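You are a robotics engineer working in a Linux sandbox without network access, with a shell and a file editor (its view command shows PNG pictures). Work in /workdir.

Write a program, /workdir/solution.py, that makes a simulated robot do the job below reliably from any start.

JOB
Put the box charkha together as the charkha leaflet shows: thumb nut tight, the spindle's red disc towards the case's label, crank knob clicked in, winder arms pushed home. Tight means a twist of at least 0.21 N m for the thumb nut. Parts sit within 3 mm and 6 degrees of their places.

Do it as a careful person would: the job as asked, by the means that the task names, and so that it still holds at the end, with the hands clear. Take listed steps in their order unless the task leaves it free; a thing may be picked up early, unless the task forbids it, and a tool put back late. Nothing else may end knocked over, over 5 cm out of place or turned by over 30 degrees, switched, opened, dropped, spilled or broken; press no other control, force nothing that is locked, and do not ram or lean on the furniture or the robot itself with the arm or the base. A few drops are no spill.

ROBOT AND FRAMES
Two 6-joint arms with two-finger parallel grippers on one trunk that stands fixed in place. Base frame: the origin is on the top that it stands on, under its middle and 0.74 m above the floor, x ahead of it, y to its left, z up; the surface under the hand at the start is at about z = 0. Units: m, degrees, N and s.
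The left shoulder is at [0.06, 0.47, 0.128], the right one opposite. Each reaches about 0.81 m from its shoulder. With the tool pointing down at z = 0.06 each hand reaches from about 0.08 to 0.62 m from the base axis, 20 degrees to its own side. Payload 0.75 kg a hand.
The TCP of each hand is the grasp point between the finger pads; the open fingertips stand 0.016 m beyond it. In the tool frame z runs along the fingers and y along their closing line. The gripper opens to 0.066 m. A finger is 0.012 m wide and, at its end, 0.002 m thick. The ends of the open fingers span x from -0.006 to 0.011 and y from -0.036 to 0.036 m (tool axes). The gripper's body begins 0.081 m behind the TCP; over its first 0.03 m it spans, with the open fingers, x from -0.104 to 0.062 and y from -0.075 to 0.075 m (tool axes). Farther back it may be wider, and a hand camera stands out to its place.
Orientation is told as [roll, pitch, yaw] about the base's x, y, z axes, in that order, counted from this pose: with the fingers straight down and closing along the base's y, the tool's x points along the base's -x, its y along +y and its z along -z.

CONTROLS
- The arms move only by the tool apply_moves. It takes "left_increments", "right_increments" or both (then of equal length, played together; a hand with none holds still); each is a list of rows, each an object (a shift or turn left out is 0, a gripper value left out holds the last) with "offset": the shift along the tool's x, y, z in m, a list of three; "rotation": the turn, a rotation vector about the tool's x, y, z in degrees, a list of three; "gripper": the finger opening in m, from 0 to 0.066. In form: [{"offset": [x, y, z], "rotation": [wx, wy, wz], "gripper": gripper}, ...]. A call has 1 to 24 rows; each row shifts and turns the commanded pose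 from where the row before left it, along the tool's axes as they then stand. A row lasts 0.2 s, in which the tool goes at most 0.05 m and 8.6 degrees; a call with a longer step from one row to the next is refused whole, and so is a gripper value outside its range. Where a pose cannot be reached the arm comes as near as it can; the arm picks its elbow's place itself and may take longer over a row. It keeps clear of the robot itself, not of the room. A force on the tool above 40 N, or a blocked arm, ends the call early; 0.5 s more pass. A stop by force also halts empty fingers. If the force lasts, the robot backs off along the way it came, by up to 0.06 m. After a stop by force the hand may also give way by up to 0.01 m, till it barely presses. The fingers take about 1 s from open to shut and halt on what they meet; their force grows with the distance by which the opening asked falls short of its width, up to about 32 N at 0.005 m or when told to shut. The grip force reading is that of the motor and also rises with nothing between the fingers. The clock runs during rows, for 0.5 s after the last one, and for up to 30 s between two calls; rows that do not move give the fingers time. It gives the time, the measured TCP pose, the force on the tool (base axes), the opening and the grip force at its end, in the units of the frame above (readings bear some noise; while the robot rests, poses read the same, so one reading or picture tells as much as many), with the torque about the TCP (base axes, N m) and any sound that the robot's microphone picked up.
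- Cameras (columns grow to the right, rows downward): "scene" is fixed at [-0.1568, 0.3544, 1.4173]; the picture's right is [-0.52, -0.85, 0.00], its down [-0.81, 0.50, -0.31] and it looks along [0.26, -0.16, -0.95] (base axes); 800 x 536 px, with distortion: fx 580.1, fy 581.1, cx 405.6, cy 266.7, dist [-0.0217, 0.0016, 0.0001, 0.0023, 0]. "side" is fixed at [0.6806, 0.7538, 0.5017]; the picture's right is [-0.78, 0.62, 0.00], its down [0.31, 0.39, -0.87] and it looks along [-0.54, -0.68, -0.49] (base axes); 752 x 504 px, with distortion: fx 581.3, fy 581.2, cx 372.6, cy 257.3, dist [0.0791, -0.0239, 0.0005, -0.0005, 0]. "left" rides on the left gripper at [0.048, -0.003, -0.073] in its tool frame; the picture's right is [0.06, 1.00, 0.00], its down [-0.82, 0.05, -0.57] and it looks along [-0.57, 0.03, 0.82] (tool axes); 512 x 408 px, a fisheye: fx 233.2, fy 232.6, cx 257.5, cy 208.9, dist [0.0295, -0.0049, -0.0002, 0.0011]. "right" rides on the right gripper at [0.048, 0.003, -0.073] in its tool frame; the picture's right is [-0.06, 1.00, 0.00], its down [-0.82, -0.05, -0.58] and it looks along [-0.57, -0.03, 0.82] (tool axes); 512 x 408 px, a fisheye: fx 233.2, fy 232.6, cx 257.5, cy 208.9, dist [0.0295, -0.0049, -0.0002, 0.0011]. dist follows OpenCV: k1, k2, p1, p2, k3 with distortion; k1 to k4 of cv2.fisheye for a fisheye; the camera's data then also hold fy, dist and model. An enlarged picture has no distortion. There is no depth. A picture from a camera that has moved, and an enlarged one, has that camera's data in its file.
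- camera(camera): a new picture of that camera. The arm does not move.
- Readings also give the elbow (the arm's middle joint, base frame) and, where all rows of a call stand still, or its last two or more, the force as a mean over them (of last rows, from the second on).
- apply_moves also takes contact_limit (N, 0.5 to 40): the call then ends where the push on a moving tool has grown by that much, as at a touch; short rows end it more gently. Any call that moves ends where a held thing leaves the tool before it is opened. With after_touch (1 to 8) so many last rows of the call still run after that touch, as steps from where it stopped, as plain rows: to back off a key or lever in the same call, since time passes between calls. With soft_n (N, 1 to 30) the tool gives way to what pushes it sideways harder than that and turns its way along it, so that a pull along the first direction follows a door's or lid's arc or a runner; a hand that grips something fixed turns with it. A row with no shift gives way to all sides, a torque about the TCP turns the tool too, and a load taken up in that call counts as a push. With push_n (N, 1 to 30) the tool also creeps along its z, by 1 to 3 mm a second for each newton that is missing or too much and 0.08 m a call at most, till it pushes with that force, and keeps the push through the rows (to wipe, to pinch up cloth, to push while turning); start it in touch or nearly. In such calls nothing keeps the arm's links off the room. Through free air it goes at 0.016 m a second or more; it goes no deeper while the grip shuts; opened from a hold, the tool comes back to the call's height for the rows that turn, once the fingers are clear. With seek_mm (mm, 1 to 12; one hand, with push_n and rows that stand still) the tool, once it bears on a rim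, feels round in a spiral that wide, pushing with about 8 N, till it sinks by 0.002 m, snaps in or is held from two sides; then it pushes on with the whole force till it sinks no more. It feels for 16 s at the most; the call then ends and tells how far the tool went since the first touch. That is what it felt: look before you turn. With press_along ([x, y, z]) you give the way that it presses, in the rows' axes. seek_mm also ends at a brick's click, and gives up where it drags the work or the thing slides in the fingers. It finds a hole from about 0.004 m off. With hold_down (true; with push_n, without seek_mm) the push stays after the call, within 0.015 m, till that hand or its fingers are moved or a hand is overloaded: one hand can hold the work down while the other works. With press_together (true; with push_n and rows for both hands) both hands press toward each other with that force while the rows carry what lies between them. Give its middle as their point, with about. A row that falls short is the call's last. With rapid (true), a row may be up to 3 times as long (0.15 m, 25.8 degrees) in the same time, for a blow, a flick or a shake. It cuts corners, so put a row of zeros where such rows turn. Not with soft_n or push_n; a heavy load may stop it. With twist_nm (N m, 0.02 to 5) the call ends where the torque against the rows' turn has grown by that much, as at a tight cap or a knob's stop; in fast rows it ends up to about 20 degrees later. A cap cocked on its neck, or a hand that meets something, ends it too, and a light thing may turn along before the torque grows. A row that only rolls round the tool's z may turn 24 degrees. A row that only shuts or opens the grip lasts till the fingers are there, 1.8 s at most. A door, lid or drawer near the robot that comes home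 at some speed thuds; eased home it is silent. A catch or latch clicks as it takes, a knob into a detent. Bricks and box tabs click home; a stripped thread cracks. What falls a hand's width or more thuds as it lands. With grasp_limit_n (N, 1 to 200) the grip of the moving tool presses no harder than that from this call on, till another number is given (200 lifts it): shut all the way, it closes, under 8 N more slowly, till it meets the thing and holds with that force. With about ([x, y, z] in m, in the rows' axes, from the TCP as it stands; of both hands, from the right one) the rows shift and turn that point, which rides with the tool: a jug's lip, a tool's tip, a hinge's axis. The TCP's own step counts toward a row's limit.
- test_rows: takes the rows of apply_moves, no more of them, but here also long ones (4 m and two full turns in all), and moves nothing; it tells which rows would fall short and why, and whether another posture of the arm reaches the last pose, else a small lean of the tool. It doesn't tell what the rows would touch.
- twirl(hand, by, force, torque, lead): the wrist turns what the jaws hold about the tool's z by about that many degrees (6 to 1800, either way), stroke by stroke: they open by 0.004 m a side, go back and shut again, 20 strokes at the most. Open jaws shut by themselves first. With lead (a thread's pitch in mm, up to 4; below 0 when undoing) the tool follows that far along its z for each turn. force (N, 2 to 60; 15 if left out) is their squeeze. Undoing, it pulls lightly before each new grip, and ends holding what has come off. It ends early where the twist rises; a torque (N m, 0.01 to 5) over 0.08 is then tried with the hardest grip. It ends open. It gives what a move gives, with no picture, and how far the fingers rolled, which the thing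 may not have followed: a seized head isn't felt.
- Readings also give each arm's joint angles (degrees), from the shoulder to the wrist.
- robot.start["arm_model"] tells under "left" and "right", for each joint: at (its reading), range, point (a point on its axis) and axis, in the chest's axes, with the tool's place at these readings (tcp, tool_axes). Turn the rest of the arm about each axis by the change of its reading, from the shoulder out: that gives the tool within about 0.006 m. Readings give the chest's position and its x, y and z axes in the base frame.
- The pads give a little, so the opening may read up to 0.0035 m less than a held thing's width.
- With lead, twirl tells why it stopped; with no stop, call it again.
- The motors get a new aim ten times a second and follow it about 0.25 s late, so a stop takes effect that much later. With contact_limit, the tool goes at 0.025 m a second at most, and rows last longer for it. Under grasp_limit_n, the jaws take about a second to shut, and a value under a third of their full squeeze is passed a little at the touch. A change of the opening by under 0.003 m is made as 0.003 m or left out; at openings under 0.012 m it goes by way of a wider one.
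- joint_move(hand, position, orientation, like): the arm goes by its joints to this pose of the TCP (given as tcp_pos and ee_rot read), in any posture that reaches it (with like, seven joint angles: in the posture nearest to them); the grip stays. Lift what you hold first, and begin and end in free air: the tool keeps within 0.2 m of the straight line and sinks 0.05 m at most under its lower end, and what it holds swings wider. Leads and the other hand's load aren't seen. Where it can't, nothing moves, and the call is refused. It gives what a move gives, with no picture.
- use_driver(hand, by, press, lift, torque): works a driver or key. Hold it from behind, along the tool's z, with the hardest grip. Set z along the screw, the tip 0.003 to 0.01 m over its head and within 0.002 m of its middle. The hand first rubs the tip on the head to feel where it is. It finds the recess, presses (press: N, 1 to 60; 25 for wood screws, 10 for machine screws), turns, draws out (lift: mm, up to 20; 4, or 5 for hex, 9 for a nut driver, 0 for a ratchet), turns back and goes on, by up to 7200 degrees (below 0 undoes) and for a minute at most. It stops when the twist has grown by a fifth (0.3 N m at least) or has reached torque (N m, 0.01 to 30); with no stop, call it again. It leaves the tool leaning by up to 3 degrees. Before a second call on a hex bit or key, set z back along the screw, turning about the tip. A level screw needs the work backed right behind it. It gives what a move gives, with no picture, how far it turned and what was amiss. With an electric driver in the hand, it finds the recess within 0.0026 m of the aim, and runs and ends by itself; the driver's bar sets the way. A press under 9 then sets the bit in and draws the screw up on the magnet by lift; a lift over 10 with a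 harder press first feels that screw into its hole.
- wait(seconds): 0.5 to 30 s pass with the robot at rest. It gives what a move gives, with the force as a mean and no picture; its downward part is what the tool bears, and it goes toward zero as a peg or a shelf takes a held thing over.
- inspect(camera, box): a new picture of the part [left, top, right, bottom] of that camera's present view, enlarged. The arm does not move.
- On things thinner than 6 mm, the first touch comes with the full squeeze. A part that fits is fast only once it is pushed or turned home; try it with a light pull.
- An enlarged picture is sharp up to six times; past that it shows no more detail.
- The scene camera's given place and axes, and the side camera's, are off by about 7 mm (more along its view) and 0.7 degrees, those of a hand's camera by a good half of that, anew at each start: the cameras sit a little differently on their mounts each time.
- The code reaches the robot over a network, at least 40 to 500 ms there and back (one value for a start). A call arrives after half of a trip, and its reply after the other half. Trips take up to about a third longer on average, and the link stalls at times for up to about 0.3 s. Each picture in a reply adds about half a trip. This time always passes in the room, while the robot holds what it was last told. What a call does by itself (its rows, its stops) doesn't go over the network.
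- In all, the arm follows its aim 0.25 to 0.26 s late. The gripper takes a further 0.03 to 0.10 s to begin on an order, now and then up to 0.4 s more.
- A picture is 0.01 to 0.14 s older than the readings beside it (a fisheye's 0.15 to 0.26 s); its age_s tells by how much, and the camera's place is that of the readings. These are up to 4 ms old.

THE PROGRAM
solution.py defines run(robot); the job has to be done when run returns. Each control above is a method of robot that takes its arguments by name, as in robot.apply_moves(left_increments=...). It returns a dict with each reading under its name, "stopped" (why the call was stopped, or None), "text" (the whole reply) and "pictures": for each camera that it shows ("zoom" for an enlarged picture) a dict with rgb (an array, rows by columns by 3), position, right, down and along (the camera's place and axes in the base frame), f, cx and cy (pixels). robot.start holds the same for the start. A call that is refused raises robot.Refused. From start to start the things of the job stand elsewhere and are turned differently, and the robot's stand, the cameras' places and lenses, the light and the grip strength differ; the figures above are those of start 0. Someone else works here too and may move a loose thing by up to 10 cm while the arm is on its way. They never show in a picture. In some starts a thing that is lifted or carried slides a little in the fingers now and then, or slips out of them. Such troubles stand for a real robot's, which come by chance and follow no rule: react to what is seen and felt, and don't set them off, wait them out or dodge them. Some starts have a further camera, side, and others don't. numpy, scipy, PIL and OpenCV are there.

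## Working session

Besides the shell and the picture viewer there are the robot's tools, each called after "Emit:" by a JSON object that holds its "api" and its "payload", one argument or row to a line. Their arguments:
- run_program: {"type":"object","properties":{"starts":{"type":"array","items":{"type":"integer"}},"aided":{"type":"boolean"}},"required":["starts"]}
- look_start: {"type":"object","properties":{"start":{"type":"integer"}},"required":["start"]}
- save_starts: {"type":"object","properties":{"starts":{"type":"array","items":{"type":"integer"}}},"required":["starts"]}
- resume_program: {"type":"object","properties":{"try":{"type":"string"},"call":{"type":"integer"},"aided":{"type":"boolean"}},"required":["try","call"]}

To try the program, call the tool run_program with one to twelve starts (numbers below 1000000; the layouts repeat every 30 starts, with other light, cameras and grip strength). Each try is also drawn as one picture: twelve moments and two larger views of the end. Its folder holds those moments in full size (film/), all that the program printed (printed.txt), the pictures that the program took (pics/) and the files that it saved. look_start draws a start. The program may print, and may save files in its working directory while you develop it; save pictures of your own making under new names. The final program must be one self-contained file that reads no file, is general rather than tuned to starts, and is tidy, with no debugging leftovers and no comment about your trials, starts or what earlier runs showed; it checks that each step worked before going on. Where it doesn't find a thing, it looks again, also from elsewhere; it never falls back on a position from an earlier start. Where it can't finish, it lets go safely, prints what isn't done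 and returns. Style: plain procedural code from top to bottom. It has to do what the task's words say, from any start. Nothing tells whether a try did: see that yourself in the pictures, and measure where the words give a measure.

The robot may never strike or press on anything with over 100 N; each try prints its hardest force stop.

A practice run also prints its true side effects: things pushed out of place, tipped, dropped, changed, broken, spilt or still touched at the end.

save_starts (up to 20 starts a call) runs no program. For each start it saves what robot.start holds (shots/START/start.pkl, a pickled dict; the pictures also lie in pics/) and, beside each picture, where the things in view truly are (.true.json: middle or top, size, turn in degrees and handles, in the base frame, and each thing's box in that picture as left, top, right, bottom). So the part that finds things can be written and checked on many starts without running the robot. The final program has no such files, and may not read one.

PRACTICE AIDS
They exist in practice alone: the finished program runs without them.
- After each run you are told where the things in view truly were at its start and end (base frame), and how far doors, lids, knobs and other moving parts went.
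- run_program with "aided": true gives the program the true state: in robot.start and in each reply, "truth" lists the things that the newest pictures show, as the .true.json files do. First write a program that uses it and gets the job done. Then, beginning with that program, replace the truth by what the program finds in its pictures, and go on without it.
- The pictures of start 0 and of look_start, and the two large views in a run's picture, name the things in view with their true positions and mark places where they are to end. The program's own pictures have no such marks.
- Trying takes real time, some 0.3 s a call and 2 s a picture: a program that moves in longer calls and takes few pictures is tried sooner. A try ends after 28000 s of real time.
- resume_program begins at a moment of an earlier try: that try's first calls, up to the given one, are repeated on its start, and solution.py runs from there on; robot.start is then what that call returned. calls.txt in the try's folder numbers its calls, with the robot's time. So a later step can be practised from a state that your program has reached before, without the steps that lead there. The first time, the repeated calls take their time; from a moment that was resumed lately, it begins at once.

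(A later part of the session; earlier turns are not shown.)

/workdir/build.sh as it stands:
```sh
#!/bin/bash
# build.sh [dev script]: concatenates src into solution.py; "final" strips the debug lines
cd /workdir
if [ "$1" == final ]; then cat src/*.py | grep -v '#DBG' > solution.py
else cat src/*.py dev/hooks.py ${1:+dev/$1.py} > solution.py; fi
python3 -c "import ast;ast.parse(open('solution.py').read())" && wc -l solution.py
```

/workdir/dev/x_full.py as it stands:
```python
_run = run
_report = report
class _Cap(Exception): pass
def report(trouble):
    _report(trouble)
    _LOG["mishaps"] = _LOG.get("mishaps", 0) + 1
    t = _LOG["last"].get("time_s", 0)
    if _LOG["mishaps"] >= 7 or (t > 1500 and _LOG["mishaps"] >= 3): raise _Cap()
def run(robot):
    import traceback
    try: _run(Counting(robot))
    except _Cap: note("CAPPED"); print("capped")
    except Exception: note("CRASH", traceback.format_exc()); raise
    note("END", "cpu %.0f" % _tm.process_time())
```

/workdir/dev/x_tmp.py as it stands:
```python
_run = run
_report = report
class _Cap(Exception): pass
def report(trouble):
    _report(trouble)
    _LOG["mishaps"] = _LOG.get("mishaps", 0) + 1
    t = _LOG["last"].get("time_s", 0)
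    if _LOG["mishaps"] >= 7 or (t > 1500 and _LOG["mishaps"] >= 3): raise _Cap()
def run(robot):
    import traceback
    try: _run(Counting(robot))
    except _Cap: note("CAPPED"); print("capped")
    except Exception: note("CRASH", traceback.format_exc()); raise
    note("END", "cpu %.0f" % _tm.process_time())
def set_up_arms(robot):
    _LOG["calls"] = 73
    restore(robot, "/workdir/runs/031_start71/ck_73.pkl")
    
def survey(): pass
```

Emit:
{"api": "run_program", "payload": {
  "starts": [100,101,102,103,104,105,106,107,108,109,110,111]
}}

```text
start 100: the program ran to its end; ended at 1438 s after 844 calls; force stops 0; side effects: none; picture: runs/037_start100/film.png
truly, at the start (base frame, m): brass bush middle [0.451, 0.18, 0.006], turned -39.0 degrees; brass bush middle [0.455, -0.027, 0.006], turned 75.0 degrees; large wheel middle [0.29, -0.304, 0.016], turned 176.0 degrees; small wheel middle [0.524, -0.304, 0.02], turned -29.0 degrees; spindle holder middle [0.384, 0.212, 0.023], turned -86.0 degrees; spindle middle [0.386, 0.043, 0.021], turned 177.0 degrees; winder hub middle [0.492, 0.294, 0.021], turned 62.0 degrees; winder arm middle [0.04, 0.185, 0.02], turned 134.0 degrees; winder arm middle [0.321, 0.429, 0.02], turned 93.0 degrees; winder arm middle [0.287, 0.31, 0.02], turned 26.0 degrees; winder arm middle [0.097, 0.315, 0.02], turned -91.0 degrees; crank knob middle [0.248, -0.182, 0.009], turned 66.0 degrees; thumb nut middle [0.065, -0.144, 0.009], turned -101.0 degrees; knob block middle [0.44, -0.095, 0.01], turned -90.0 degrees; spindle rest middle [0.385, 0.023, 0.013], turned -93.0 degrees; charkha case middle [0.25, 0.03, 0.043], turned -90.0 degrees
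truly, at the end (base frame, m): brass bush middle [0.251, -0.075, 0.023], turned -112.0 degrees; brass bush middle [0.253, 0.053, 0.023], turned 90.0 degrees; large wheel middle [0.251, -0.074, 0.045], turned -142.0 degrees; small wheel middle [0.253, 0.053, 0.049], turned 178.0 degrees; spindle holder middle [0.254, 0.161, 0.04], turned -91.0 degrees; spindle middle [0.235, 0.187, 0.052], turned -91.0 degrees; winder hub middle [0.252, 0.053, 0.09], turned -3.0 degrees; winder arm middle [0.304, 0.05, 0.111], turned -3.0 degrees; winder arm middle [0.201, 0.055, 0.111], turned 177.0 degrees; winder arm middle [0.25, 0.001, 0.111], turned -93.0 degrees; winder arm middle [0.255, 0.104, 0.111], turned 88.0 degrees; crank knob middle [0.213, -0.104, 0.052], turned 18.0 degrees; thumb nut middle [0.254, 0.139, 0.037], turned -94.0 degrees; dobby lag middle [0.285, -0.478, 0.009], turned 0.0 degrees; dobby lag middle [0.285, -0.422, 0.009], turned 0.0 degrees; dobby lag middle [0.285, -0.534, 0.009], turned 0.0 degrees
The charkha is put together.

start 101: the program ran to its end; ended at 1056 s after 669 calls; force stops 0; side effects: none; picture: runs/037_start101/film.png
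truly, at the start (base frame, m): brass bush middle [0.166, -0.069, 0.006], turned -95.0 degrees; brass bush middle [0.454, -0.176, 0.006], turned 150.0 degrees; large wheel middle [0.109, -0.218, 0.016], turned -174.0 degrees; small wheel middle [0.581, -0.251, 0.02], turned 83.0 degrees; spindle holder middle [0.476, 0.178, 0.023], turned -95.0 degrees; spindle middle [0.431, 0.023, 0.021], turned 177.0 degrees; winder hub middle [0.464, 0.37, 0.021], turned -172.0 degrees; winder arm middle [0.408, 0.27, 0.02], turned 10.0 degrees; winder arm middle [0.252, 0.305, 0.02], turned 151.0 degrees; winder arm middle [0.104, 0.203, 0.02], turned 115.0 degrees; winder arm middle [0.264, 0.382, 0.02], turned 11.0 degrees; crank knob middle [0.454, -0.113, 0.009], turned 89.0 degrees; thumb nut middle [0.424, -0.287, 0.009], turned 135.0 degrees; charkha case middle [0.3, 0.03, 0.043], turned -90.0 degrees; knob block middle [0.49, -0.095, 0.01], turned -90.0 degrees; spindle rest middle [0.43, 0.003, 0.013], turned -93.0 degrees
truly, at the end (base frame, m): brass bush middle [0.301, 0.054, 0.023], turned -169.0 degrees; brass bush middle [0.3, -0.073, 0.023], turned 172.0 degrees; large wheel middle [0.3, -0.073, 0.045], turned -141.0 degrees; small wheel middle [0.301, 0.054, 0.049], turned 69.0 degrees; spindle holder middle [0.301, 0.162, 0.04], turned -90.0 degrees; spindle middle [0.28, 0.188, 0.052], turned -90.0 degrees; winder hub middle [0.301, 0.053, 0.09], turned 90.0 degrees; winder arm middle [0.301, 0.105, 0.111], turned 90.0 degrees; winder arm middle [0.249, 0.053, 0.111], turned -180.0 degrees; winder arm middle [0.301, 0.001, 0.111], turned -89.0 degrees; winder arm middle [0.353, 0.053, 0.111], turned -1.0 degrees; crank knob middle [0.263, -0.104,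 0.052], turned -1.0 degrees; thumb nut middle [0.301, 0.139, 0.037], turned 171.0 degrees; dobby lag middle [0.335, -0.478, 0.009], turned 0.0 degrees; dobby lag middle [0.335, -0.422, 0.009], turned 0.0 degrees; dobby lag middle [0.335, -0.534, 0.009], turned 0.0 degrees
The charkha is put together.

start 102: the program ran to its end; ended at 1158 s after 859 calls; force stops 0; side effects: none; picture: runs/037_start102/film.png
truly, at the start (base frame, m): brass bush middle [0.171, 0.121, 0.006], turned 133.0 degrees; brass bush middle [0.152, 0.017, 0.006], turned -79.0 degrees; large wheel middle [0.125, -0.235, 0.016], turned 66.0 degrees; small wheel middle [0.391, -0.29, 0.02], turned 175.0 degrees; spindle holder middle [0.427, 0.242, 0.023], turned -91.0 degrees; spindle middle [0.478, 0.088, 0.021], turned 166.0 degrees; winder hub middle [0.515, 0.459, 0.021], turned -71.0 degrees; winder arm middle [0.371, 0.338, 0.02], turned -43.0 degrees; winder arm middle [0.533, 0.346, 0.02], turned 42.0 degrees; winder arm middle [0.243, 0.399, 0.02], turned 108.0 degrees; winder arm middle [0.156, 0.26, 0.02], turned -80.0 degrees; crank knob middle [0.33, -0.179, 0.009], turned -155.0 degrees; thumb nut middle [0.398, -0.199, 0.009], turned 18.0 degrees; charkha case middle [0.3, 0.08, 0.043], turned -90.0 degrees; knob block middle [0.49, -0.045, 0.01], turned -90.0 degrees; spindle rest middle [0.474, 0.068, 0.013], turned -104.0 degrees
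truly, at the end (base frame, m): brass bush middle [0.302, 0.102, 0.023], turned 96.0 degrees; brass bush middle [0.301, -0.025, 0.023], turned 101.0 degrees; large wheel middle [0.301, -0.024, 0.045], turned -140.0 degrees; small wheel middle [0.302, 0.102, 0.049], turned -127.0 degrees; spindle holder middle [0.302, 0.209, 0.04], turned -90.0 degrees; spindle middle [0.28, 0.235, 0.052], turned -90.0 degrees; winder hub middle [0.301, 0.102, 0.09], turned -178.0 degrees; winder arm middle [0.303, 0.05, 0.111], turned -89.0 degrees; winder arm middle [0.353, 0.103, 0.111], turned 0.0 degrees; winder arm middle [0.3, 0.154, 0.111], turned 91.0 degrees; winder arm middle [0.249, 0.101, 0.111], turned -179.0 degrees; crank knob middle [0.264, -0.055, 0.052], turned -44.0 degrees; thumb nut middle [0.302, 0.188, 0.037], turned 58.0 degrees; dobby lag middle [0.335, -0.428, 0.009], turned 0.0 degrees; dobby lag middle [0.335, -0.484, 0.009], turned 0.0 degrees; dobby lag middle [0.335, -0.372, 0.009], turned 0.0 degrees
Mishap: the spindle sits badly in the fingers
The charkha is put together.

start 103: the program ran to its end; ended at 1513 s after 749 calls; force stops 0; side effects: none; picture: runs/037_start103/film.png
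truly, at the start (base frame, m): brass bush middle [0.152, -0.108, 0.006], turned 140.0 degrees; brass bush middle [0.436, -0.064, 0.006], turned 104.0 degrees; large wheel middle [0.223, -0.277, 0.016], turned 75.0 degrees; small wheel middle [0.37, -0.29, 0.02], turned -77.0 degrees; spindle holder middle [0.446, 0.195, 0.023], turned -89.0 degrees; spindle middle [0.427, 0.055, 0.021], turned 172.0 degrees; winder hub middle [0.481, 0.284, 0.021], turned 49.0 degrees; winder arm middle [0.467, 0.423, 0.02], turned -41.0 degrees; winder arm middle [0.128, 0.145, 0.02], turned 98.0 degrees; winder arm middle [0.22, 0.348, 0.02], turned 93.0 degrees; winder arm middle [0.321, 0.367, 0.02], turned 80.0 degrees; crank knob middle [0.189, -0.008, 0.009], turned -146.0 degrees; thumb nut middle [0.499, 0.012, 0.009], turned -102.0 degrees; charkha case middle [0.3, 0.03, 0.043], turned -90.0 degrees; spindle rest middle [0.425, 0.035, 0.013], turned -98.0 degrees; knob block middle [0.49, -0.095, 0.01], turned -90.0 degrees
truly, at the end (base frame, m): brass bush middle [0.152, -0.108, 0.006], turned 140.0 degrees; brass bush middle [0.436, -0.064, 0.006], turned 104.0 degrees; large wheel middle [0.223, -0.277, 0.016], turned 75.0 degrees; small wheel middle [0.37, -0.29, 0.02], turned -77.0 degrees; spindle holder middle [0.3, 0.16, 0.04], turned -90.0 degrees; spindle middle [0.427, 0.055, 0.021], turned 172.0 degrees; winder hub middle [0.481, 0.284, 0.021], turned 49.0 degrees; winder arm middle [0.467, 0.423, 0.02], turned -41.0 degrees; winder arm middle [0.128, 0.145, 0.02], turned 98.0 degrees; winder arm middle [0.22, 0.348, 0.02], turned 93.0 degrees; winder arm middle [0.321, 0.367, 0.02], turned 80.0 degrees; crank knob middle [0.189, -0.008, 0.009], turned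 -146.0 degrees; thumb nut middle [0.481, 0.169, 0.014], turned 133.0 degrees; dobby lag middle [0.335, -0.422, 0.009], turned 0.0 degrees; dobby lag middle [0.335, -0.478, 0.009], turned 0.0 degrees; dobby lag middle [0.335, -0.534, 0.009], turned 0.0 degrees
Mishap: the left hand was stopped on its way (stopped in row 12 (left hand): the held thing left the tool; the commanded pose is now the measured one)
Mishap: the thumb nut is not where it was
Mishap: the thumb nut is not to be found
Mishap: the thumb nut is not to be found
Mishap: the thumb nut is not to be found
Mishap: the thumb nut is not to be found
Mishap: no hand can take the thumb nut
Mishap: the thumb nut is not to be found
Mishap: the thumb nut is not to be found
Mishap: the thumb nut is not to be found
Mishap: the thumb nut cannot be fitted
Not done: thumb nut, spindle, brass bush, small wheel, large wheel, crank knob, winder hub, winder arm, crank knob clicked in

start 104: the program ran to its end; ended at 950 s after 759 calls; force stops 0; side effects: none; picture: runs/037_start104/film.png
truly, at the start (base frame, m): brass bush middle [0.158, 0.079, 0.006], turned 163.0 degrees; brass bush middle [0.243, -0.192, 0.006], turned -85.0 degrees; large wheel middle [0.108, -0.241, 0.016], turned -138.0 degrees; small wheel middle [0.451, -0.205, 0.02], turned -8.0 degrees; spindle holder middle [0.469, 0.229, 0.023], turned 97.0 degrees; spindle middle [0.429, 0.033, 0.021], turned 168.0 degrees; winder hub middle [0.497, 0.374, 0.021], turned -169.0 degrees; winder arm middle [0.234, 0.354, 0.02], turned -140.0 degrees; winder arm middle [0.345, 0.478, 0.02], turned -178.0 degrees; winder arm middle [0.303, 0.347, 0.02], turned 101.0 degrees; winder arm middle [0.381, 0.357, 0.02], turned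 -151.0 degrees; crank knob middle [0.191, -0.078, 0.009], turned 8.0 degrees; thumb nut middle [0.167, 0.003, 0.009], turned 130.0 degrees; charkha case middle [0.3, 0.08, 0.043], turned -90.0 degrees; spindle rest middle [0.425, 0.013, 0.013], turned -102.0 degrees; knob block middle [0.49, -0.045, 0.01], turned -90.0 degrees
truly, at the end (base frame, m): brass bush middle [0.301, 0.102, 0.023], turned 123.0 degrees; brass bush middle [0.3, -0.024, 0.023], turned -88.0 degrees; large wheel middle [0.3, -0.024, 0.045], turned -140.0 degrees; small wheel middle [0.3, 0.102, 0.049], turned 36.0 degrees; spindle holder middle [0.301, 0.21, 0.04], turned -90.0 degrees; spindle middle [0.281, 0.235, 0.052], turned -90.0 degrees; winder hub middle [0.301, 0.102, 0.09], turned 91.0 degrees; winder arm middle [0.301, 0.05, 0.111], turned -91.0 degrees; winder arm middle [0.353, 0.103, 0.111], turned 1.0 degrees; winder arm middle [0.249, 0.102, 0.111], turned -179.0 degrees; winder arm middle [0.3, 0.154, 0.111], turned 91.0 degrees; crank knob middle [0.264, -0.055, 0.052], turned -24.0 degrees; thumb nut middle [0.301, 0.188, 0.037], turned -159.0 degrees; dobby lag middle [0.335, -0.428, 0.009], turned 0.0 degrees; dobby lag middle [0.335, -0.484, 0.009], turned 0.0 degrees; dobby lag middle [0.335, -0.372, 0.009], turned 0.0 degrees
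The charkha is put together.

start 105: the program ran to its end; ended at 1348 s after 772 calls; force stops 0; side effects: none; picture: runs/037_start105/film.png
truly, at the start (base frame, m): brass bush middle [0.141, -0.016, 0.006], turned 61.0 degrees; brass bush middle [0.383, 0.041, 0.006], turned 12.0 degrees; large wheel middle [0.082, -0.268, 0.016], turned 50.0 degrees; small wheel middle [0.255, -0.313, 0.02], turned -25.0 degrees; spindle holder middle [0.434, 0.179, 0.023], turned -87.0 degrees; spindle middle [0.443, 0.058, 0.021], turned 180.0 degrees; winder hub middle [0.397, 0.292, 0.021], turned 90.0 degrees; winder arm middle [0.082, -0.078, 0.02], turned -107.0 degrees; winder arm middle [0.011, 0.121, 0.02], turned -148.0 degrees; winder arm middle [0.493, 0.335, 0.02], turned 40.0 degrees; winder arm middle [0.272, 0.325, 0.02], turned 58.0 degrees; crank knob middle [0.383, -0.077, 0.009], turned -77.0 degrees; thumb nut middle [0.389, -0.166, 0.009], turned 5.0 degrees; knob block middle [0.411, -0.055, 0.01], turned -81.0 degrees; charkha case middle [0.25, 0.03, 0.043], turned -90.0 degrees; spindle rest middle [0.443, 0.038, 0.013], turned -90.0 degrees
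truly, at the end (base frame, m): brass bush middle [0.251, 0.053, 0.023], turned 136.0 degrees; brass bush middle [0.25, -0.074, 0.023], turned -8.0 degrees; large wheel middle [0.25, -0.074, 0.045], turned -141.0 degrees; small wheel middle [0.25, 0.053, 0.049], turned -134.0 degrees; spindle holder middle [0.25, 0.161, 0.04], turned -90.0 degrees; spindle middle [0.23, 0.188, 0.052], turned -90.0 degrees; winder hub middle [0.25, 0.053, 0.09], turned 1.0 degrees; winder arm middle [0.25, 0.001, 0.111], turned -90.0 degrees; winder arm middle [0.302, 0.054, 0.111], turned 0.0 degrees; winder arm middle [0.198, 0.053, 0.111], turned 179.0 degrees; winder arm middle [0.248, 0.105, 0.111], turned 93.0 degrees; crank knob middle [0.213, -0.104, 0.052], turned -25.0 degrees; thumb nut middle [0.251, 0.139, 0.037], turned 28.0 degrees; dobby lag middle [0.285, -0.422, 0.009], turned 0.0 degrees; dobby lag middle [0.285, -0.478, 0.009], turned 0.0 degrees; dobby lag middle [0.285, -0.534, 0.009], turned 0.0 degrees
The charkha is put together.

start 106: the program ran to its end; ended at 1503 s after 1097 calls; force stops 0; side effects: none; picture: runs/037_start106/film.png
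truly, at the start (base frame, m): brass bush middle [0.527, -0.227, 0.006], turned -118.0 degrees; brass bush middle [0.061, -0.046, 0.006], turned 173.0 degrees; large wheel middle [0.111, -0.299, 0.016], turned 52.0 degrees; small wheel middle [0.382, -0.327, 0.02], turned -132.0 degrees; spindle holder middle [0.43, 0.226, 0.023], turned 78.0 degrees; spindle middle [0.415, 0.096, 0.021], turned -170.0 degrees; winder hub middle [0.494, 0.34, 0.021], turned -11.0 degrees; winder arm middle [0.05, 0.284, 0.02], turned -97.0 degrees; winder arm middle [0.104, 0.12, 0.02], turned 59.0 degrees; winder arm middle [0.099, 0.242, 0.02], turned -97.0 degrees; winder arm middle [0.176, 0.309, 0.02], turned 133.0 degrees; crank knob middle [0.452, -0.175, 0.009], turned 7.0 degrees; thumb nut middle [0.335, -0.222, 0.009], turned -3.0 degrees; spindle rest middle [0.418, 0.076, 0.013], turned -80.0 degrees; charkha case middle [0.25, 0.03, 0.043], turned -90.0 degrees; knob block middle [0.44, -0.095, 0.01], turned -90.0 degrees
truly, at the end (base frame, m): brass bush middle [0.253, 0.05, 0.023], turned -71.0 degrees; large wheel middle [0.251, -0.077, 0.045], turned -140.0 degrees; small wheel middle [0.252, 0.05, 0.049], turned 128.0 degrees; spindle holder middle [0.254, 0.158, 0.04], turned -90.0 degrees; spindle middle [0.233, 0.184, 0.052], turned -90.0 degrees; winder hub middle [0.252, 0.049, 0.09], turned -90.0 degrees; winder arm middle [0.2, 0.05, 0.111], turned 180.0 degrees; winder arm middle [0.305, 0.049, 0.111], turned -1.0 degrees; winder arm middle [0.252, -0.002, 0.111], turned -90.0 degrees; winder arm middle [0.253, 0.101, 0.111], turned 90.0 degrees; crank knob middle [0.214, -0.108, 0.052], turned -35.0 degrees; thumb nut middle [0.253, 0.135, 0.037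], turned 20.0 degrees; dobby lag middle [0.285, -0.478, 0.009], turned 0.0 degrees; dobby lag middle [0.285, -0.422, 0.009], turned 0.0 degrees; dobby lag middle [0.285, -0.534, 0.009], turned 0.0 degrees; dobby lag middle [0.285, -0.59, 0.009], turned 0.0 degrees
Mishap: the right hand was stopped on its way (stopped in row 5 (right hand): the held thing left the tool; the commanded pose is now the measured one)
Mishap: the large wheel is not seen clearly
Mishap: the winder hub is not where it was
Mishap: the left hand was stopped on its way (stopped in row 8 (left hand): the held thing left the tool; the commanded pose is now the measured one)
Mishap: a straight move is out of reach
The charkha is put together.

start 107: the program ran to its end; ended at 1301 s after 913 calls; force stops 0; side effects: none; picture: runs/037_start107/film.png
truly, at the start (base frame, m): brass bush middle [0.345, -0.338, 0.006], turned -110.0 degrees; brass bush middle [0.377, -0.123, 0.006], turned -136.0 degrees; large wheel middle [0.124, -0.296, 0.016], turned -54.0 degrees; small wheel middle [0.409, -0.202, 0.02], turned -173.0 degrees; spindle holder middle [0.054, 0.149, 0.023], turned 126.0 degrees; spindle middle [0.409, 0.055, 0.021], turned 156.0 degrees; winder hub middle [0.308, 0.297, 0.021], turned 75.0 degrees; winder arm middle [0.448, 0.292, 0.02], turned -68.0 degrees; winder arm middle [0.24, 0.374, 0.02], turned 9.0 degrees; winder arm middle [0.329, 0.451, 0.02], turned 160.0 degrees; winder arm middle [0.018, 0.266, 0.02], turned 88.0 degrees; crank knob middle [0.455, 0.181, 0.009], turned 43.0 degrees; thumb nut middle [0.495, -0.263, 0.009], turned -86.0 degrees; spindle rest middle [0.401, 0.036, 0.013], turned -114.0 degrees; charkha case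 middle [0.25, 0.03, 0.043], turned -90.0 degrees; knob block middle [0.44, -0.095, 0.01], turned -90.0 degrees
truly, at the end (base frame, m): brass bush middle [0.25, -0.076, 0.023], turned -93.0 degrees; brass bush middle [0.251, 0.052, 0.023], turned -106.0 degrees; large wheel middle [0.25, -0.075, 0.045], turned -141.0 degrees; small wheel middle [0.251, 0.051, 0.049], turned 83.0 degrees; spindle holder middle [0.252, 0.16, 0.04], turned -90.0 degrees; spindle middle [0.232, 0.186, 0.052], turned -89.0 degrees; winder hub middle [0.251, 0.051, 0.09], turned 1.0 degrees; winder arm middle [0.252, -0.001, 0.111], turned -89.0 degrees; winder arm middle [0.303, 0.053, 0.111], turned 2.0 degrees; winder arm middle [0.25, 0.103, 0.111], turned 91.0 degrees; winder arm middle [0.199, 0.05, 0.111], turned -179.0 degrees; crank knob middle [0.213, -0.106, 0.052], turned 41.0 degrees; thumb nut middle [0.252, 0.137, 0.037], turned -162.0 degrees; dobby lag middle [0.285, -0.478, 0.009], turned 0.0 degrees; dobby lag middle [0.285, -0.422, 0.009], turned 0.0 degrees; dobby lag middle [0.285, -0.534, 0.009], turned 0.0 degrees
Mishap: the thumb nut sits askew in the fingers
Mishap: the winder arm is turned
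The charkha is put together.

start 108: the program ran to its end; ended at 1063 s after 754 calls; force stops 0; side effects: none; picture: runs/037_start108/film.png
truly, at the start (base frame, m): brass bush middle [0.414, -0.038, 0.006], turned -102.0 degrees; brass bush middle [0.512, 0.161, 0.006], turned -168.0 degrees; large wheel middle [0.223, -0.254, 0.016], turned -20.0 degrees; small wheel middle [0.517, -0.254, 0.02], turned -121.0 degrees; spindle holder middle [0.453, 0.248, 0.023], turned 144.0 degrees; spindle middle [0.449, 0.116, 0.021], turned 166.0 degrees; winder hub middle [0.399, 0.38, 0.021], turned 133.0 degrees; winder arm middle [0.286, 0.437, 0.02], turned -65.0 degrees; winder arm middle [0.196, 0.332, 0.02], turned -100.0 degrees; winder arm middle [0.073, 0.24, 0.02], turned 119.0 degrees; winder arm middle [0.475, 0.459, 0.02], turned 149.0 degrees; crank knob middle [0.512, -0.127, 0.009], turned -57.0 degrees; thumb nut middle [0.342, -0.266, 0.009], turned -97.0 degrees; charkha case middle [0.3, 0.08, 0.043], turned -90.0 degrees; spindle rest middle [0.444, 0.097, 0.013], turned -104.0 degrees; knob block middle [0.49, -0.045, 0.01], turned -90.0 degrees
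truly, at the end (base frame, m): brass bush middle [0.3, -0.023, 0.023], turned -91.0 degrees; brass bush middle [0.302, 0.103, 0.023], turned -98.0 degrees; large wheel middle [0.3, -0.023, 0.045], turned -142.0 degrees; small wheel middle [0.302, 0.104, 0.049], turned -84.0 degrees; spindle holder middle [0.304, 0.212, 0.04], turned -91.0 degrees; spindle middle [0.283, 0.239, 0.052], turned -91.0 degrees; winder hub middle [0.302, 0.104, 0.09], turned 88.0 degrees; winder arm middle [0.301, 0.052, 0.111], turned -91.0 degrees; winder arm middle [0.354, 0.102, 0.111], turned -2.0 degrees; winder arm middle [0.302, 0.156, 0.111], turned 90.0 degrees; winder arm middle [0.25, 0.105, 0.111], turned 178.0 degrees; crank knob middle [0.262, -0.053, 0.052], turned -54.0 degrees; thumb nut middle [0.303, 0.19, 0.037], turned -84.0 degrees; dobby lag middle [0.335, -0.428, 0.009], turned 0.0 degrees; dobby lag middle [0.335, -0.484, 0.009], turned 0.0 degrees; dobby lag middle [0.335, -0.372, 0.009], turned 0.0 degrees
Mishap: the thumb nut sits askew in the fingers
Mishap: the fingers do not get down to the brass bush
The charkha is put together.

start 109: the program ran to its end; ended at 1027 s after 855 calls; force stops 0; side effects: none; picture: runs/037_start109/film.png
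truly, at the start (base frame, m): brass bush middle [0.156, 0.067, 0.006], turned 5.0 degrees; brass bush middle [0.557, -0.274, 0.006], turned -142.0 degrees; large wheel middle [0.227, -0.232, 0.016], turned 164.0 degrees; small wheel middle [0.44, -0.216, 0.02], turned -86.0 degrees; spindle holder middle [0.455, 0.231, 0.023], turned -64.0 degrees; spindle middle [0.462, 0.094, 0.021], turned -163.0 degrees; winder hub middle [0.472, 0.37, 0.021], turned 146.0 degrees; winder arm middle [0.203, 0.4, 0.02], turned 25.0 degrees; winder arm middle [0.299, 0.362, 0.02], turned -107.0 degrees; winder arm middle [0.123, 0.224, 0.02], turned -138.0 degrees; winder arm middle [0.357, 0.349, 0.02], turned 89.0 degrees; crank knob middle [0.401, -0.125, 0.009], turned -155.0 degrees; thumb nut middle [0.451, -0.113, 0.009], turned -146.0 degrees; knob block middle [0.49, -0.045, 0.01], turned -90.0 degrees; charkha case middle [0.3, 0.08, 0.043], turned -90.0 degrees; spindle rest middle [0.469, 0.075, 0.013], turned -73.0 degrees
truly, at the end (base frame, m): brass bush middle [0.301, 0.102, 0.023], turned -57.0 degrees; brass bush middle [0.301, -0.025, 0.023], turned -99.0 degrees; large wheel middle [0.301, -0.025, 0.045], turned -140.0 degrees; small wheel middle [0.302, 0.102, 0.049], turned -38.0 degrees; spindle holder middle [0.302, 0.209, 0.04], turned -91.0 degrees; spindle middle [0.281, 0.236, 0.052], turned -91.0 degrees; winder hub middle [0.302, 0.102, 0.09], turned 91.0 degrees; winder arm middle [0.354, 0.102, 0.111], turned -1.0 degrees; winder arm middle [0.302, 0.05, 0.111], turned -89.0 degrees; winder arm middle [0.301, 0.154, 0.111], turned 91.0 degrees; winder arm middle [0.25, 0.102, 0.111], turned -179.0 degrees; crank knob middle [0.264, -0.056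, 0.052], turned -67.0 degrees; thumb nut middle [0.302, 0.188, 0.037], turned 179.0 degrees; dobby lag middle [0.335, -0.428, 0.009], turned 0.0 degrees; dobby lag middle [0.335, -0.484, 0.009], turned 0.0 degrees; dobby lag middle [0.335, -0.372, 0.009], turned 0.0 degrees
The charkha is put together.

start 110: the program ran to its end; ended at 1087 s after 854 calls; force stops 0; side effects: none; picture: runs/037_start110/film.png
truly, at the start (base frame, m): brass bush middle [0.379, -0.088, 0.006], turned -54.0 degrees; brass bush middle [0.46, 0.13, 0.006], turned -95.0 degrees; large wheel middle [0.174, -0.288, 0.016], turned 125.0 degrees; small wheel middle [0.477, -0.28, 0.02], turned 31.0 degrees; spindle holder middle [0.302, 0.293, 0.023], turned 34.0 degrees; spindle middle [0.386, 0.163, 0.021], turned 176.0 degrees; winder hub middle [0.428, 0.399, 0.021], turned 25.0 degrees; winder arm middle [0.174, 0.327, 0.02], turned -66.0 degrees; winder arm middle [0.288, 0.387, 0.02], turned 178.0 degrees; winder arm middle [0.043, 0.291, 0.02], turned 178.0 degrees; winder arm middle [0.088, 0.104, 0.02], turned 137.0 degrees; crank knob middle [0.451, -0.036, 0.009], turned 55.0 degrees; thumb nut middle [0.133, 0.019, 0.009], turned -148.0 degrees; knob block middle [0.44, -0.095, 0.01], turned -90.0 degrees; charkha case middle [0.25, 0.03, 0.043], turned -90.0 degrees; spindle rest middle [0.386, 0.143, 0.013], turned -94.0 degrees
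truly, at the end (base frame, m): brass bush middle [0.251, -0.077, 0.023], turned -87.0 degrees; brass bush middle [0.25, 0.05, 0.023], turned -7.0 degrees; large wheel middle [0.251, -0.077, 0.045], turned -138.0 degrees; small wheel middle [0.251, 0.05, 0.049], turned -77.0 degrees; spindle holder middle [0.25, 0.157, 0.04], turned -90.0 degrees; spindle middle [0.228, 0.183, 0.052], turned -90.0 degrees; winder hub middle [0.251, 0.05, 0.09], turned -90.0 degrees; winder arm middle [0.251, -0.002, 0.111], turned -90.0 degrees; winder arm middle [0.251, 0.102, 0.111], turned 91.0 degrees; winder arm middle [0.199, 0.052, 0.111], turned 178.0 degrees; winder arm middle [0.303, 0.05, 0.111], turned 0.0 degrees; crank knob middle [0.215, -0.109, 0.052], turned -73.0 degrees; thumb nut middle [0.25, 0.136, 0.037], turned -49.0 degrees; dobby lag middle [0.285, -0.478, 0.009], turned 0.0 degrees; dobby lag middle [0.285, -0.422, 0.009], turned 0.0 degrees; dobby lag middle [0.285, -0.534, 0.009], turned 0.0 degrees
The charkha is put together.

start 111: the program ran to its end; ended at 1171 s after 963 calls; force stops 0; side effects: none; picture: runs/037_start111/film.png
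truly, at the start (base frame, m): brass bush middle [0.493, 0.015, 0.006], turned 41.0 degrees; brass bush middle [0.487, 0.065, 0.006], turned 120.0 degrees; large wheel middle [0.249, -0.222, 0.016], turned 169.0 degrees; small wheel middle [0.498, -0.268, 0.02], turned 69.0 degrees; spindle holder middle [0.438, 0.286, 0.023], turned 176.0 degrees; spindle middle [0.458, 0.156, 0.021], turned 171.0 degrees; winder hub middle [0.403, 0.456, 0.021], turned -176.0 degrees; winder arm middle [0.346, 0.361, 0.02], turned -84.0 degrees; winder arm middle [0.164, 0.292, 0.02], turned 179.0 degrees; winder arm middle [0.575, 0.407, 0.02], turned -66.0 degrees; winder arm middle [0.208, 0.411, 0.02], turned 90.0 degrees; crank knob middle [0.441, -0.043, 0.009], turned 112.0 degrees; thumb nut middle [0.429, -0.112, 0.009], turned -156.0 degrees; knob block middle [0.49, -0.045, 0.01], turned -90.0 degrees; charkha case middle [0.3, 0.08, 0.043], turned -90.0 degrees; spindle rest middle [0.455, 0.136, 0.013], turned -99.0 degrees
truly, at the end (base frame, m): brass bush middle [0.302, 0.101, 0.023], turned 26.0 degrees; brass bush middle [0.3, -0.026, 0.023], turned 126.0 degrees; large wheel middle [0.3, -0.026, 0.045], turned -139.0 degrees; small wheel middle [0.301, 0.101, 0.049], turned 110.0 degrees; spindle holder middle [0.301, 0.208, 0.04], turned -90.0 degrees; spindle middle [0.282, 0.234, 0.052], turned -90.0 degrees; winder hub middle [0.301, 0.101, 0.09], turned 92.0 degrees; winder arm middle [0.303, 0.049, 0.111], turned -88.0 degrees; winder arm middle [0.3, 0.153, 0.111], turned 92.0 degrees; winder arm middle [0.25, 0.099, 0.111], turned -178.0 degrees; winder arm middle [0.353, 0.102, 0.111], turned 0.0 degrees; crank knob middle [0.264, -0.057, 0.052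], turned -48.0 degrees; thumb nut middle [0.302, 0.187, 0.037], turned 54.0 degrees; dobby lag middle [0.335, -0.428, 0.009], turned 0.0 degrees; dobby lag middle [0.335, -0.484, 0.009], turned 0.0 degrees; dobby lag middle [0.335, -0.372, 0.009], turned 0.0 degrees
Mishap: the brass bush is not where it was
The charkha is put together.
```

View /workdir/runs/037_start103/film.png

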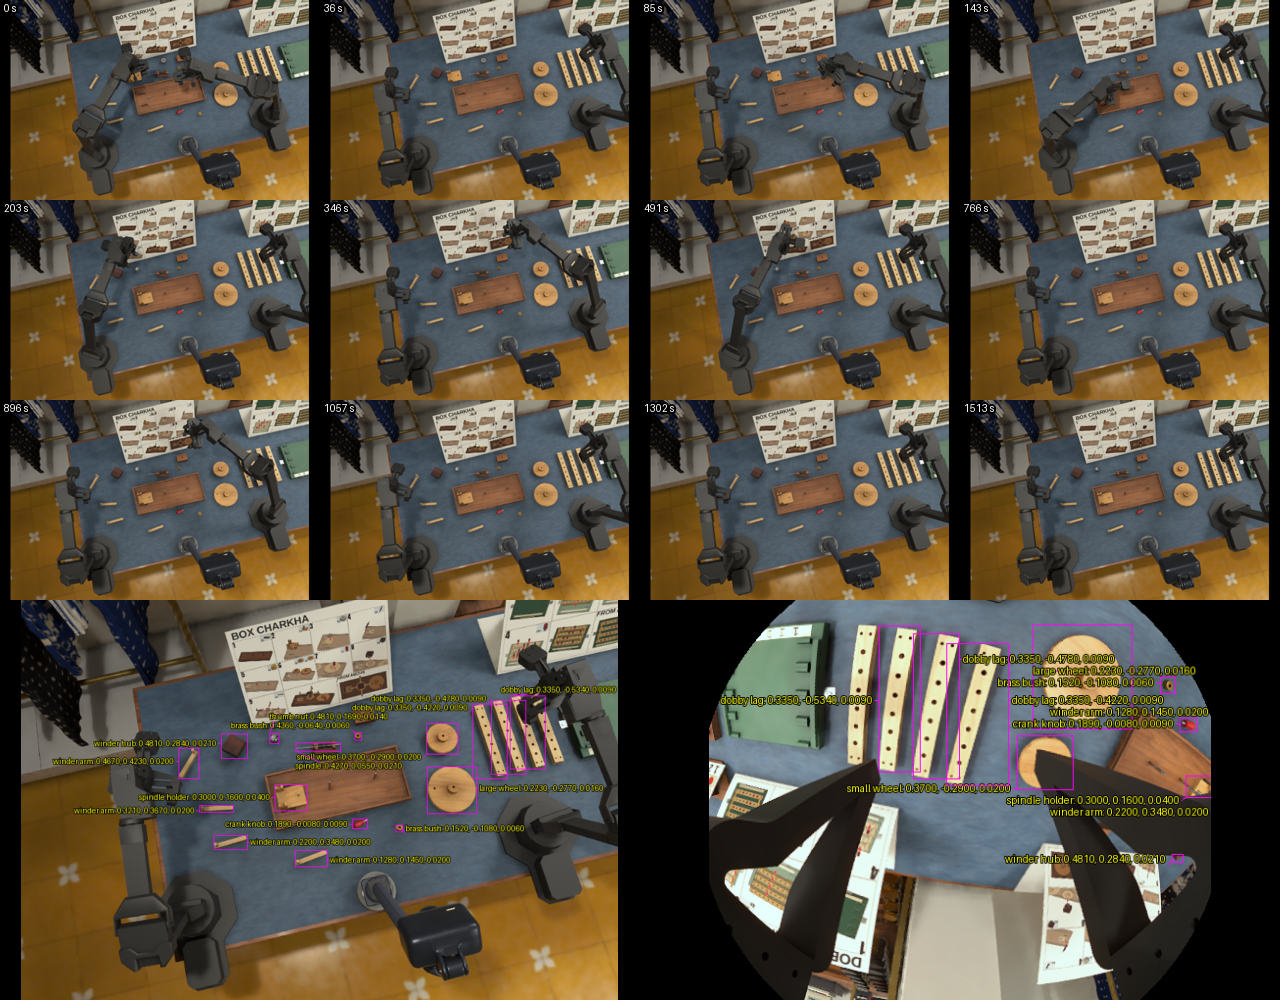

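```bash
cd /workdir; ls runs/037_start103/pics | grep png | sed -n 28,60p | tr '\n' ' '; ls runs/037_start103/pics | grep -c png; sed -n 88,125p runs/037_start103/calls.txt | cut -c1-110; cat dev/sheet.py
```

```text
062_left.png 065_left.png 067_left.png 073_right.png 075_right.png 083_zoom.png 091_zoom.png 095_left.png 096_zoom.png 097_zoom.png 106_left.png 107_zoom.png 110_left.png 111_zoom.png 118_left.png 119_zoom.png 123_zoom.png 133_zoom.png 139_left.png 141_left.png 143_left.png 145_left.png 148_left.png 150_left.png 153_left.png 155_left.png 157_left.png 159_left.png 162_left.png 164_left.png 166_left.png 168_left.png 172_zoom.png 291
88 157.4 s wait
89 157.8 s camera
90 158.3 s inspect
91 162.1 s apply_moves
92 164.4 s apply_moves
93 165.9 s apply_moves
94 168.6 s apply_moves
95 169.9 s wait
96 170.3 s camera
97 171.0 s inspect
98 177.1 s apply_moves
99 178.4 s wait
100 178.8 s inspect
101 181.3 s apply_moves
102 183.6 s apply_moves
103 185.9 s apply_moves
104 188.1 s apply_moves
105 189.6 s apply_moves
106 191.3 s apply_moves
107 192.7 s wait
108 193.1 s inspect
109 197.7 s apply_moves
110 199.1 s wait
111 203.1 s apply_moves
112 204.2 s joint_move
113 204.6 s camera
114 206.3 s apply_moves
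115 206.7 s camera
116 211.0 s apply_moves
117 211.4 s camera
118 213.6 s apply_moves
119 214.0 s camera
120 216.4 s apply_moves
121 216.7 s camera
122 219.7 s apply_moves
123 220.1 s camera
124 228.7 s apply_moves
125 229.1 s camera
import sys,pickle,glob
from PIL import Image,ImageDraw
def sheet(ims,out,cols=3,w=512,h=512):
    rows=(len(ims)+cols-1)//cols
    W=Image.new('RGB',(cols*w,rows*h))
    for i,(tag,im) in enumerate(ims):
        im=Image.fromarray(im) if not isinstance(im,Image.Image) else im.copy()
        k=min(w/im.width,h/im.height); im=im.resize((int(im.width*k),int(im.height*k)),Image.LANCZOS) if k!=1 else im
        ImageDraw.Draw(im).text((3,3),tag,fill='yellow'); W.paste(im,((i%cols)*w,(i//cols)*h))
    W.save(out)
if __name__=='__main__':
    run=glob.glob('/workdir/runs/'+sys.argv[1]+'*')[0]
    idx=eval(sys.argv[2]); ims=[]
    for i in idx:
        p=pickle.load(open(f'{run}/p{i:03d}.pkl','rb')); ims.append((f"{i} {p['tag']}",p['rgb']))
    sheet(ims,'/workdir/dev/s.png' if len(sys.argv)<5 else sys.argv[4],int(sys.argv[3]) if len(sys.argv)>3 else 3)
```

```bash
cd /workdir && md5sum solution.py dev/final_v1.py && wc -l solution.py && ls runs | tail -15 && cat dev/res.sh && grep -nE "open\(|pickle|truth|imwrite|\.save\(|import " solution.py
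```

```text
5ba2fb747d35809c7b3ad7343fe91d60  solution.py
5ba2fb747d35809c7b3ad7343fe91d60  dev/final_v1.py
2525 solution.py
035_start98
035_start99
036_start99
037_start100
037_start101
037_start102
037_start103
037_start104
037_start105
037_start106
037_start107
037_start108
037_start109
037_start110
037_start111
#!/bin/bash
# res.sh RUN CALL : build a dev program that resumes from a checkpoint
cd /workdir
cat dev/x_full.py > dev/x_tmp.py
cat >> dev/x_tmp.py <<EOT
def set_up_arms(robot):
    _LOG["calls"] = $2
    restore(robot, "/workdir/runs/$1/ck_$2.pkl")
    $3
def survey(): pass
EOT
./build.sh x_tmp
12:from functools import lru_cache
14:import cv2
15:import numpy as np
16:from scipy.optimize import least_squares
17:from scipy.spatial import ConvexHull, cKDTree
18:from scipy.spatial.transform import Rotation
```

```bash
cd /workdir && for d in runs/037_start1*; do echo "=== $d"; ls $d | tr '\n' ' '; echo; cat $d/printed.txt | head -40; done
```

```text
=== runs/037_start100
calls.txt film film.png pics printed.txt solution.py 
The charkha is put together.
=== runs/037_start101
calls.txt film film.png pics printed.txt solution.py 
The charkha is put together.
=== runs/037_start102
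calls.txt film film.png pics printed.txt solution.py 
Mishap: the spindle sits badly in the fingers
The charkha is put together.
=== runs/037_start103
calls.txt film film.png pics printed.txt solution.py 
Mishap: the left hand was stopped on its way (stopped in row 12 (left hand): the held thing left the tool; the commanded pose is now the measured one)
Mishap: the thumb nut is not where it was
Mishap: the thumb nut is not to be found
Mishap: the thumb nut is not to be found
Mishap: the thumb nut is not to be found
Mishap: the thumb nut is not to be found
Mishap: no hand can take the thumb nut
Mishap: the thumb nut is not to be found
Mishap: the thumb nut is not to be found
Mishap: the thumb nut is not to be found
Mishap: the thumb nut cannot be fitted
Not done: thumb nut, spindle, brass bush, small wheel, large wheel, crank knob, winder hub, winder arm, crank knob clicked in
=== runs/037_start104
calls.txt film film.png pics printed.txt solution.py 
The charkha is put together.
=== runs/037_start105
calls.txt film film.png pics printed.txt solution.py 
The charkha is put together.
=== runs/037_start106
calls.txt film film.png pics printed.txt solution.py 
Mishap: the right hand was stopped on its way (stopped in row 5 (right hand): the held thing left the tool; the commanded pose is now the measured one)
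Mishap: the large wheel is not seen clearly
Mishap: the winder hub is not where it was
Mishap: the left hand was stopped on its way (stopped in row 8 (left hand): the held thing left the tool; the commanded pose is now the measured one)
Mishap: a straight move is out of reach
The charkha is put together.
=== runs/037_start107
calls.txt film film.png pics printed.txt solution.py 
Mishap: the thumb nut sits askew in the fingers
Mishap: the winder arm is turned
The charkha is put together.
=== runs/037_start108
calls.txt film film.png pics printed.txt solution.py 
Mishap: the thumb nut sits askew in the fingers
Mishap: the fingers do not get down to the brass bush
The charkha is put together.
=== runs/037_start109
calls.txt film film.png pics printed.txt solution.py 
The charkha is put together.
=== runs/037_start110
calls.txt film film.png pics printed.txt solution.py 
The charkha is put together.
=== runs/037_start111
calls.txt film film.png pics printed.txt solution.py 
Mishap: the brass bush is not where it was
The charkha is put together.
```

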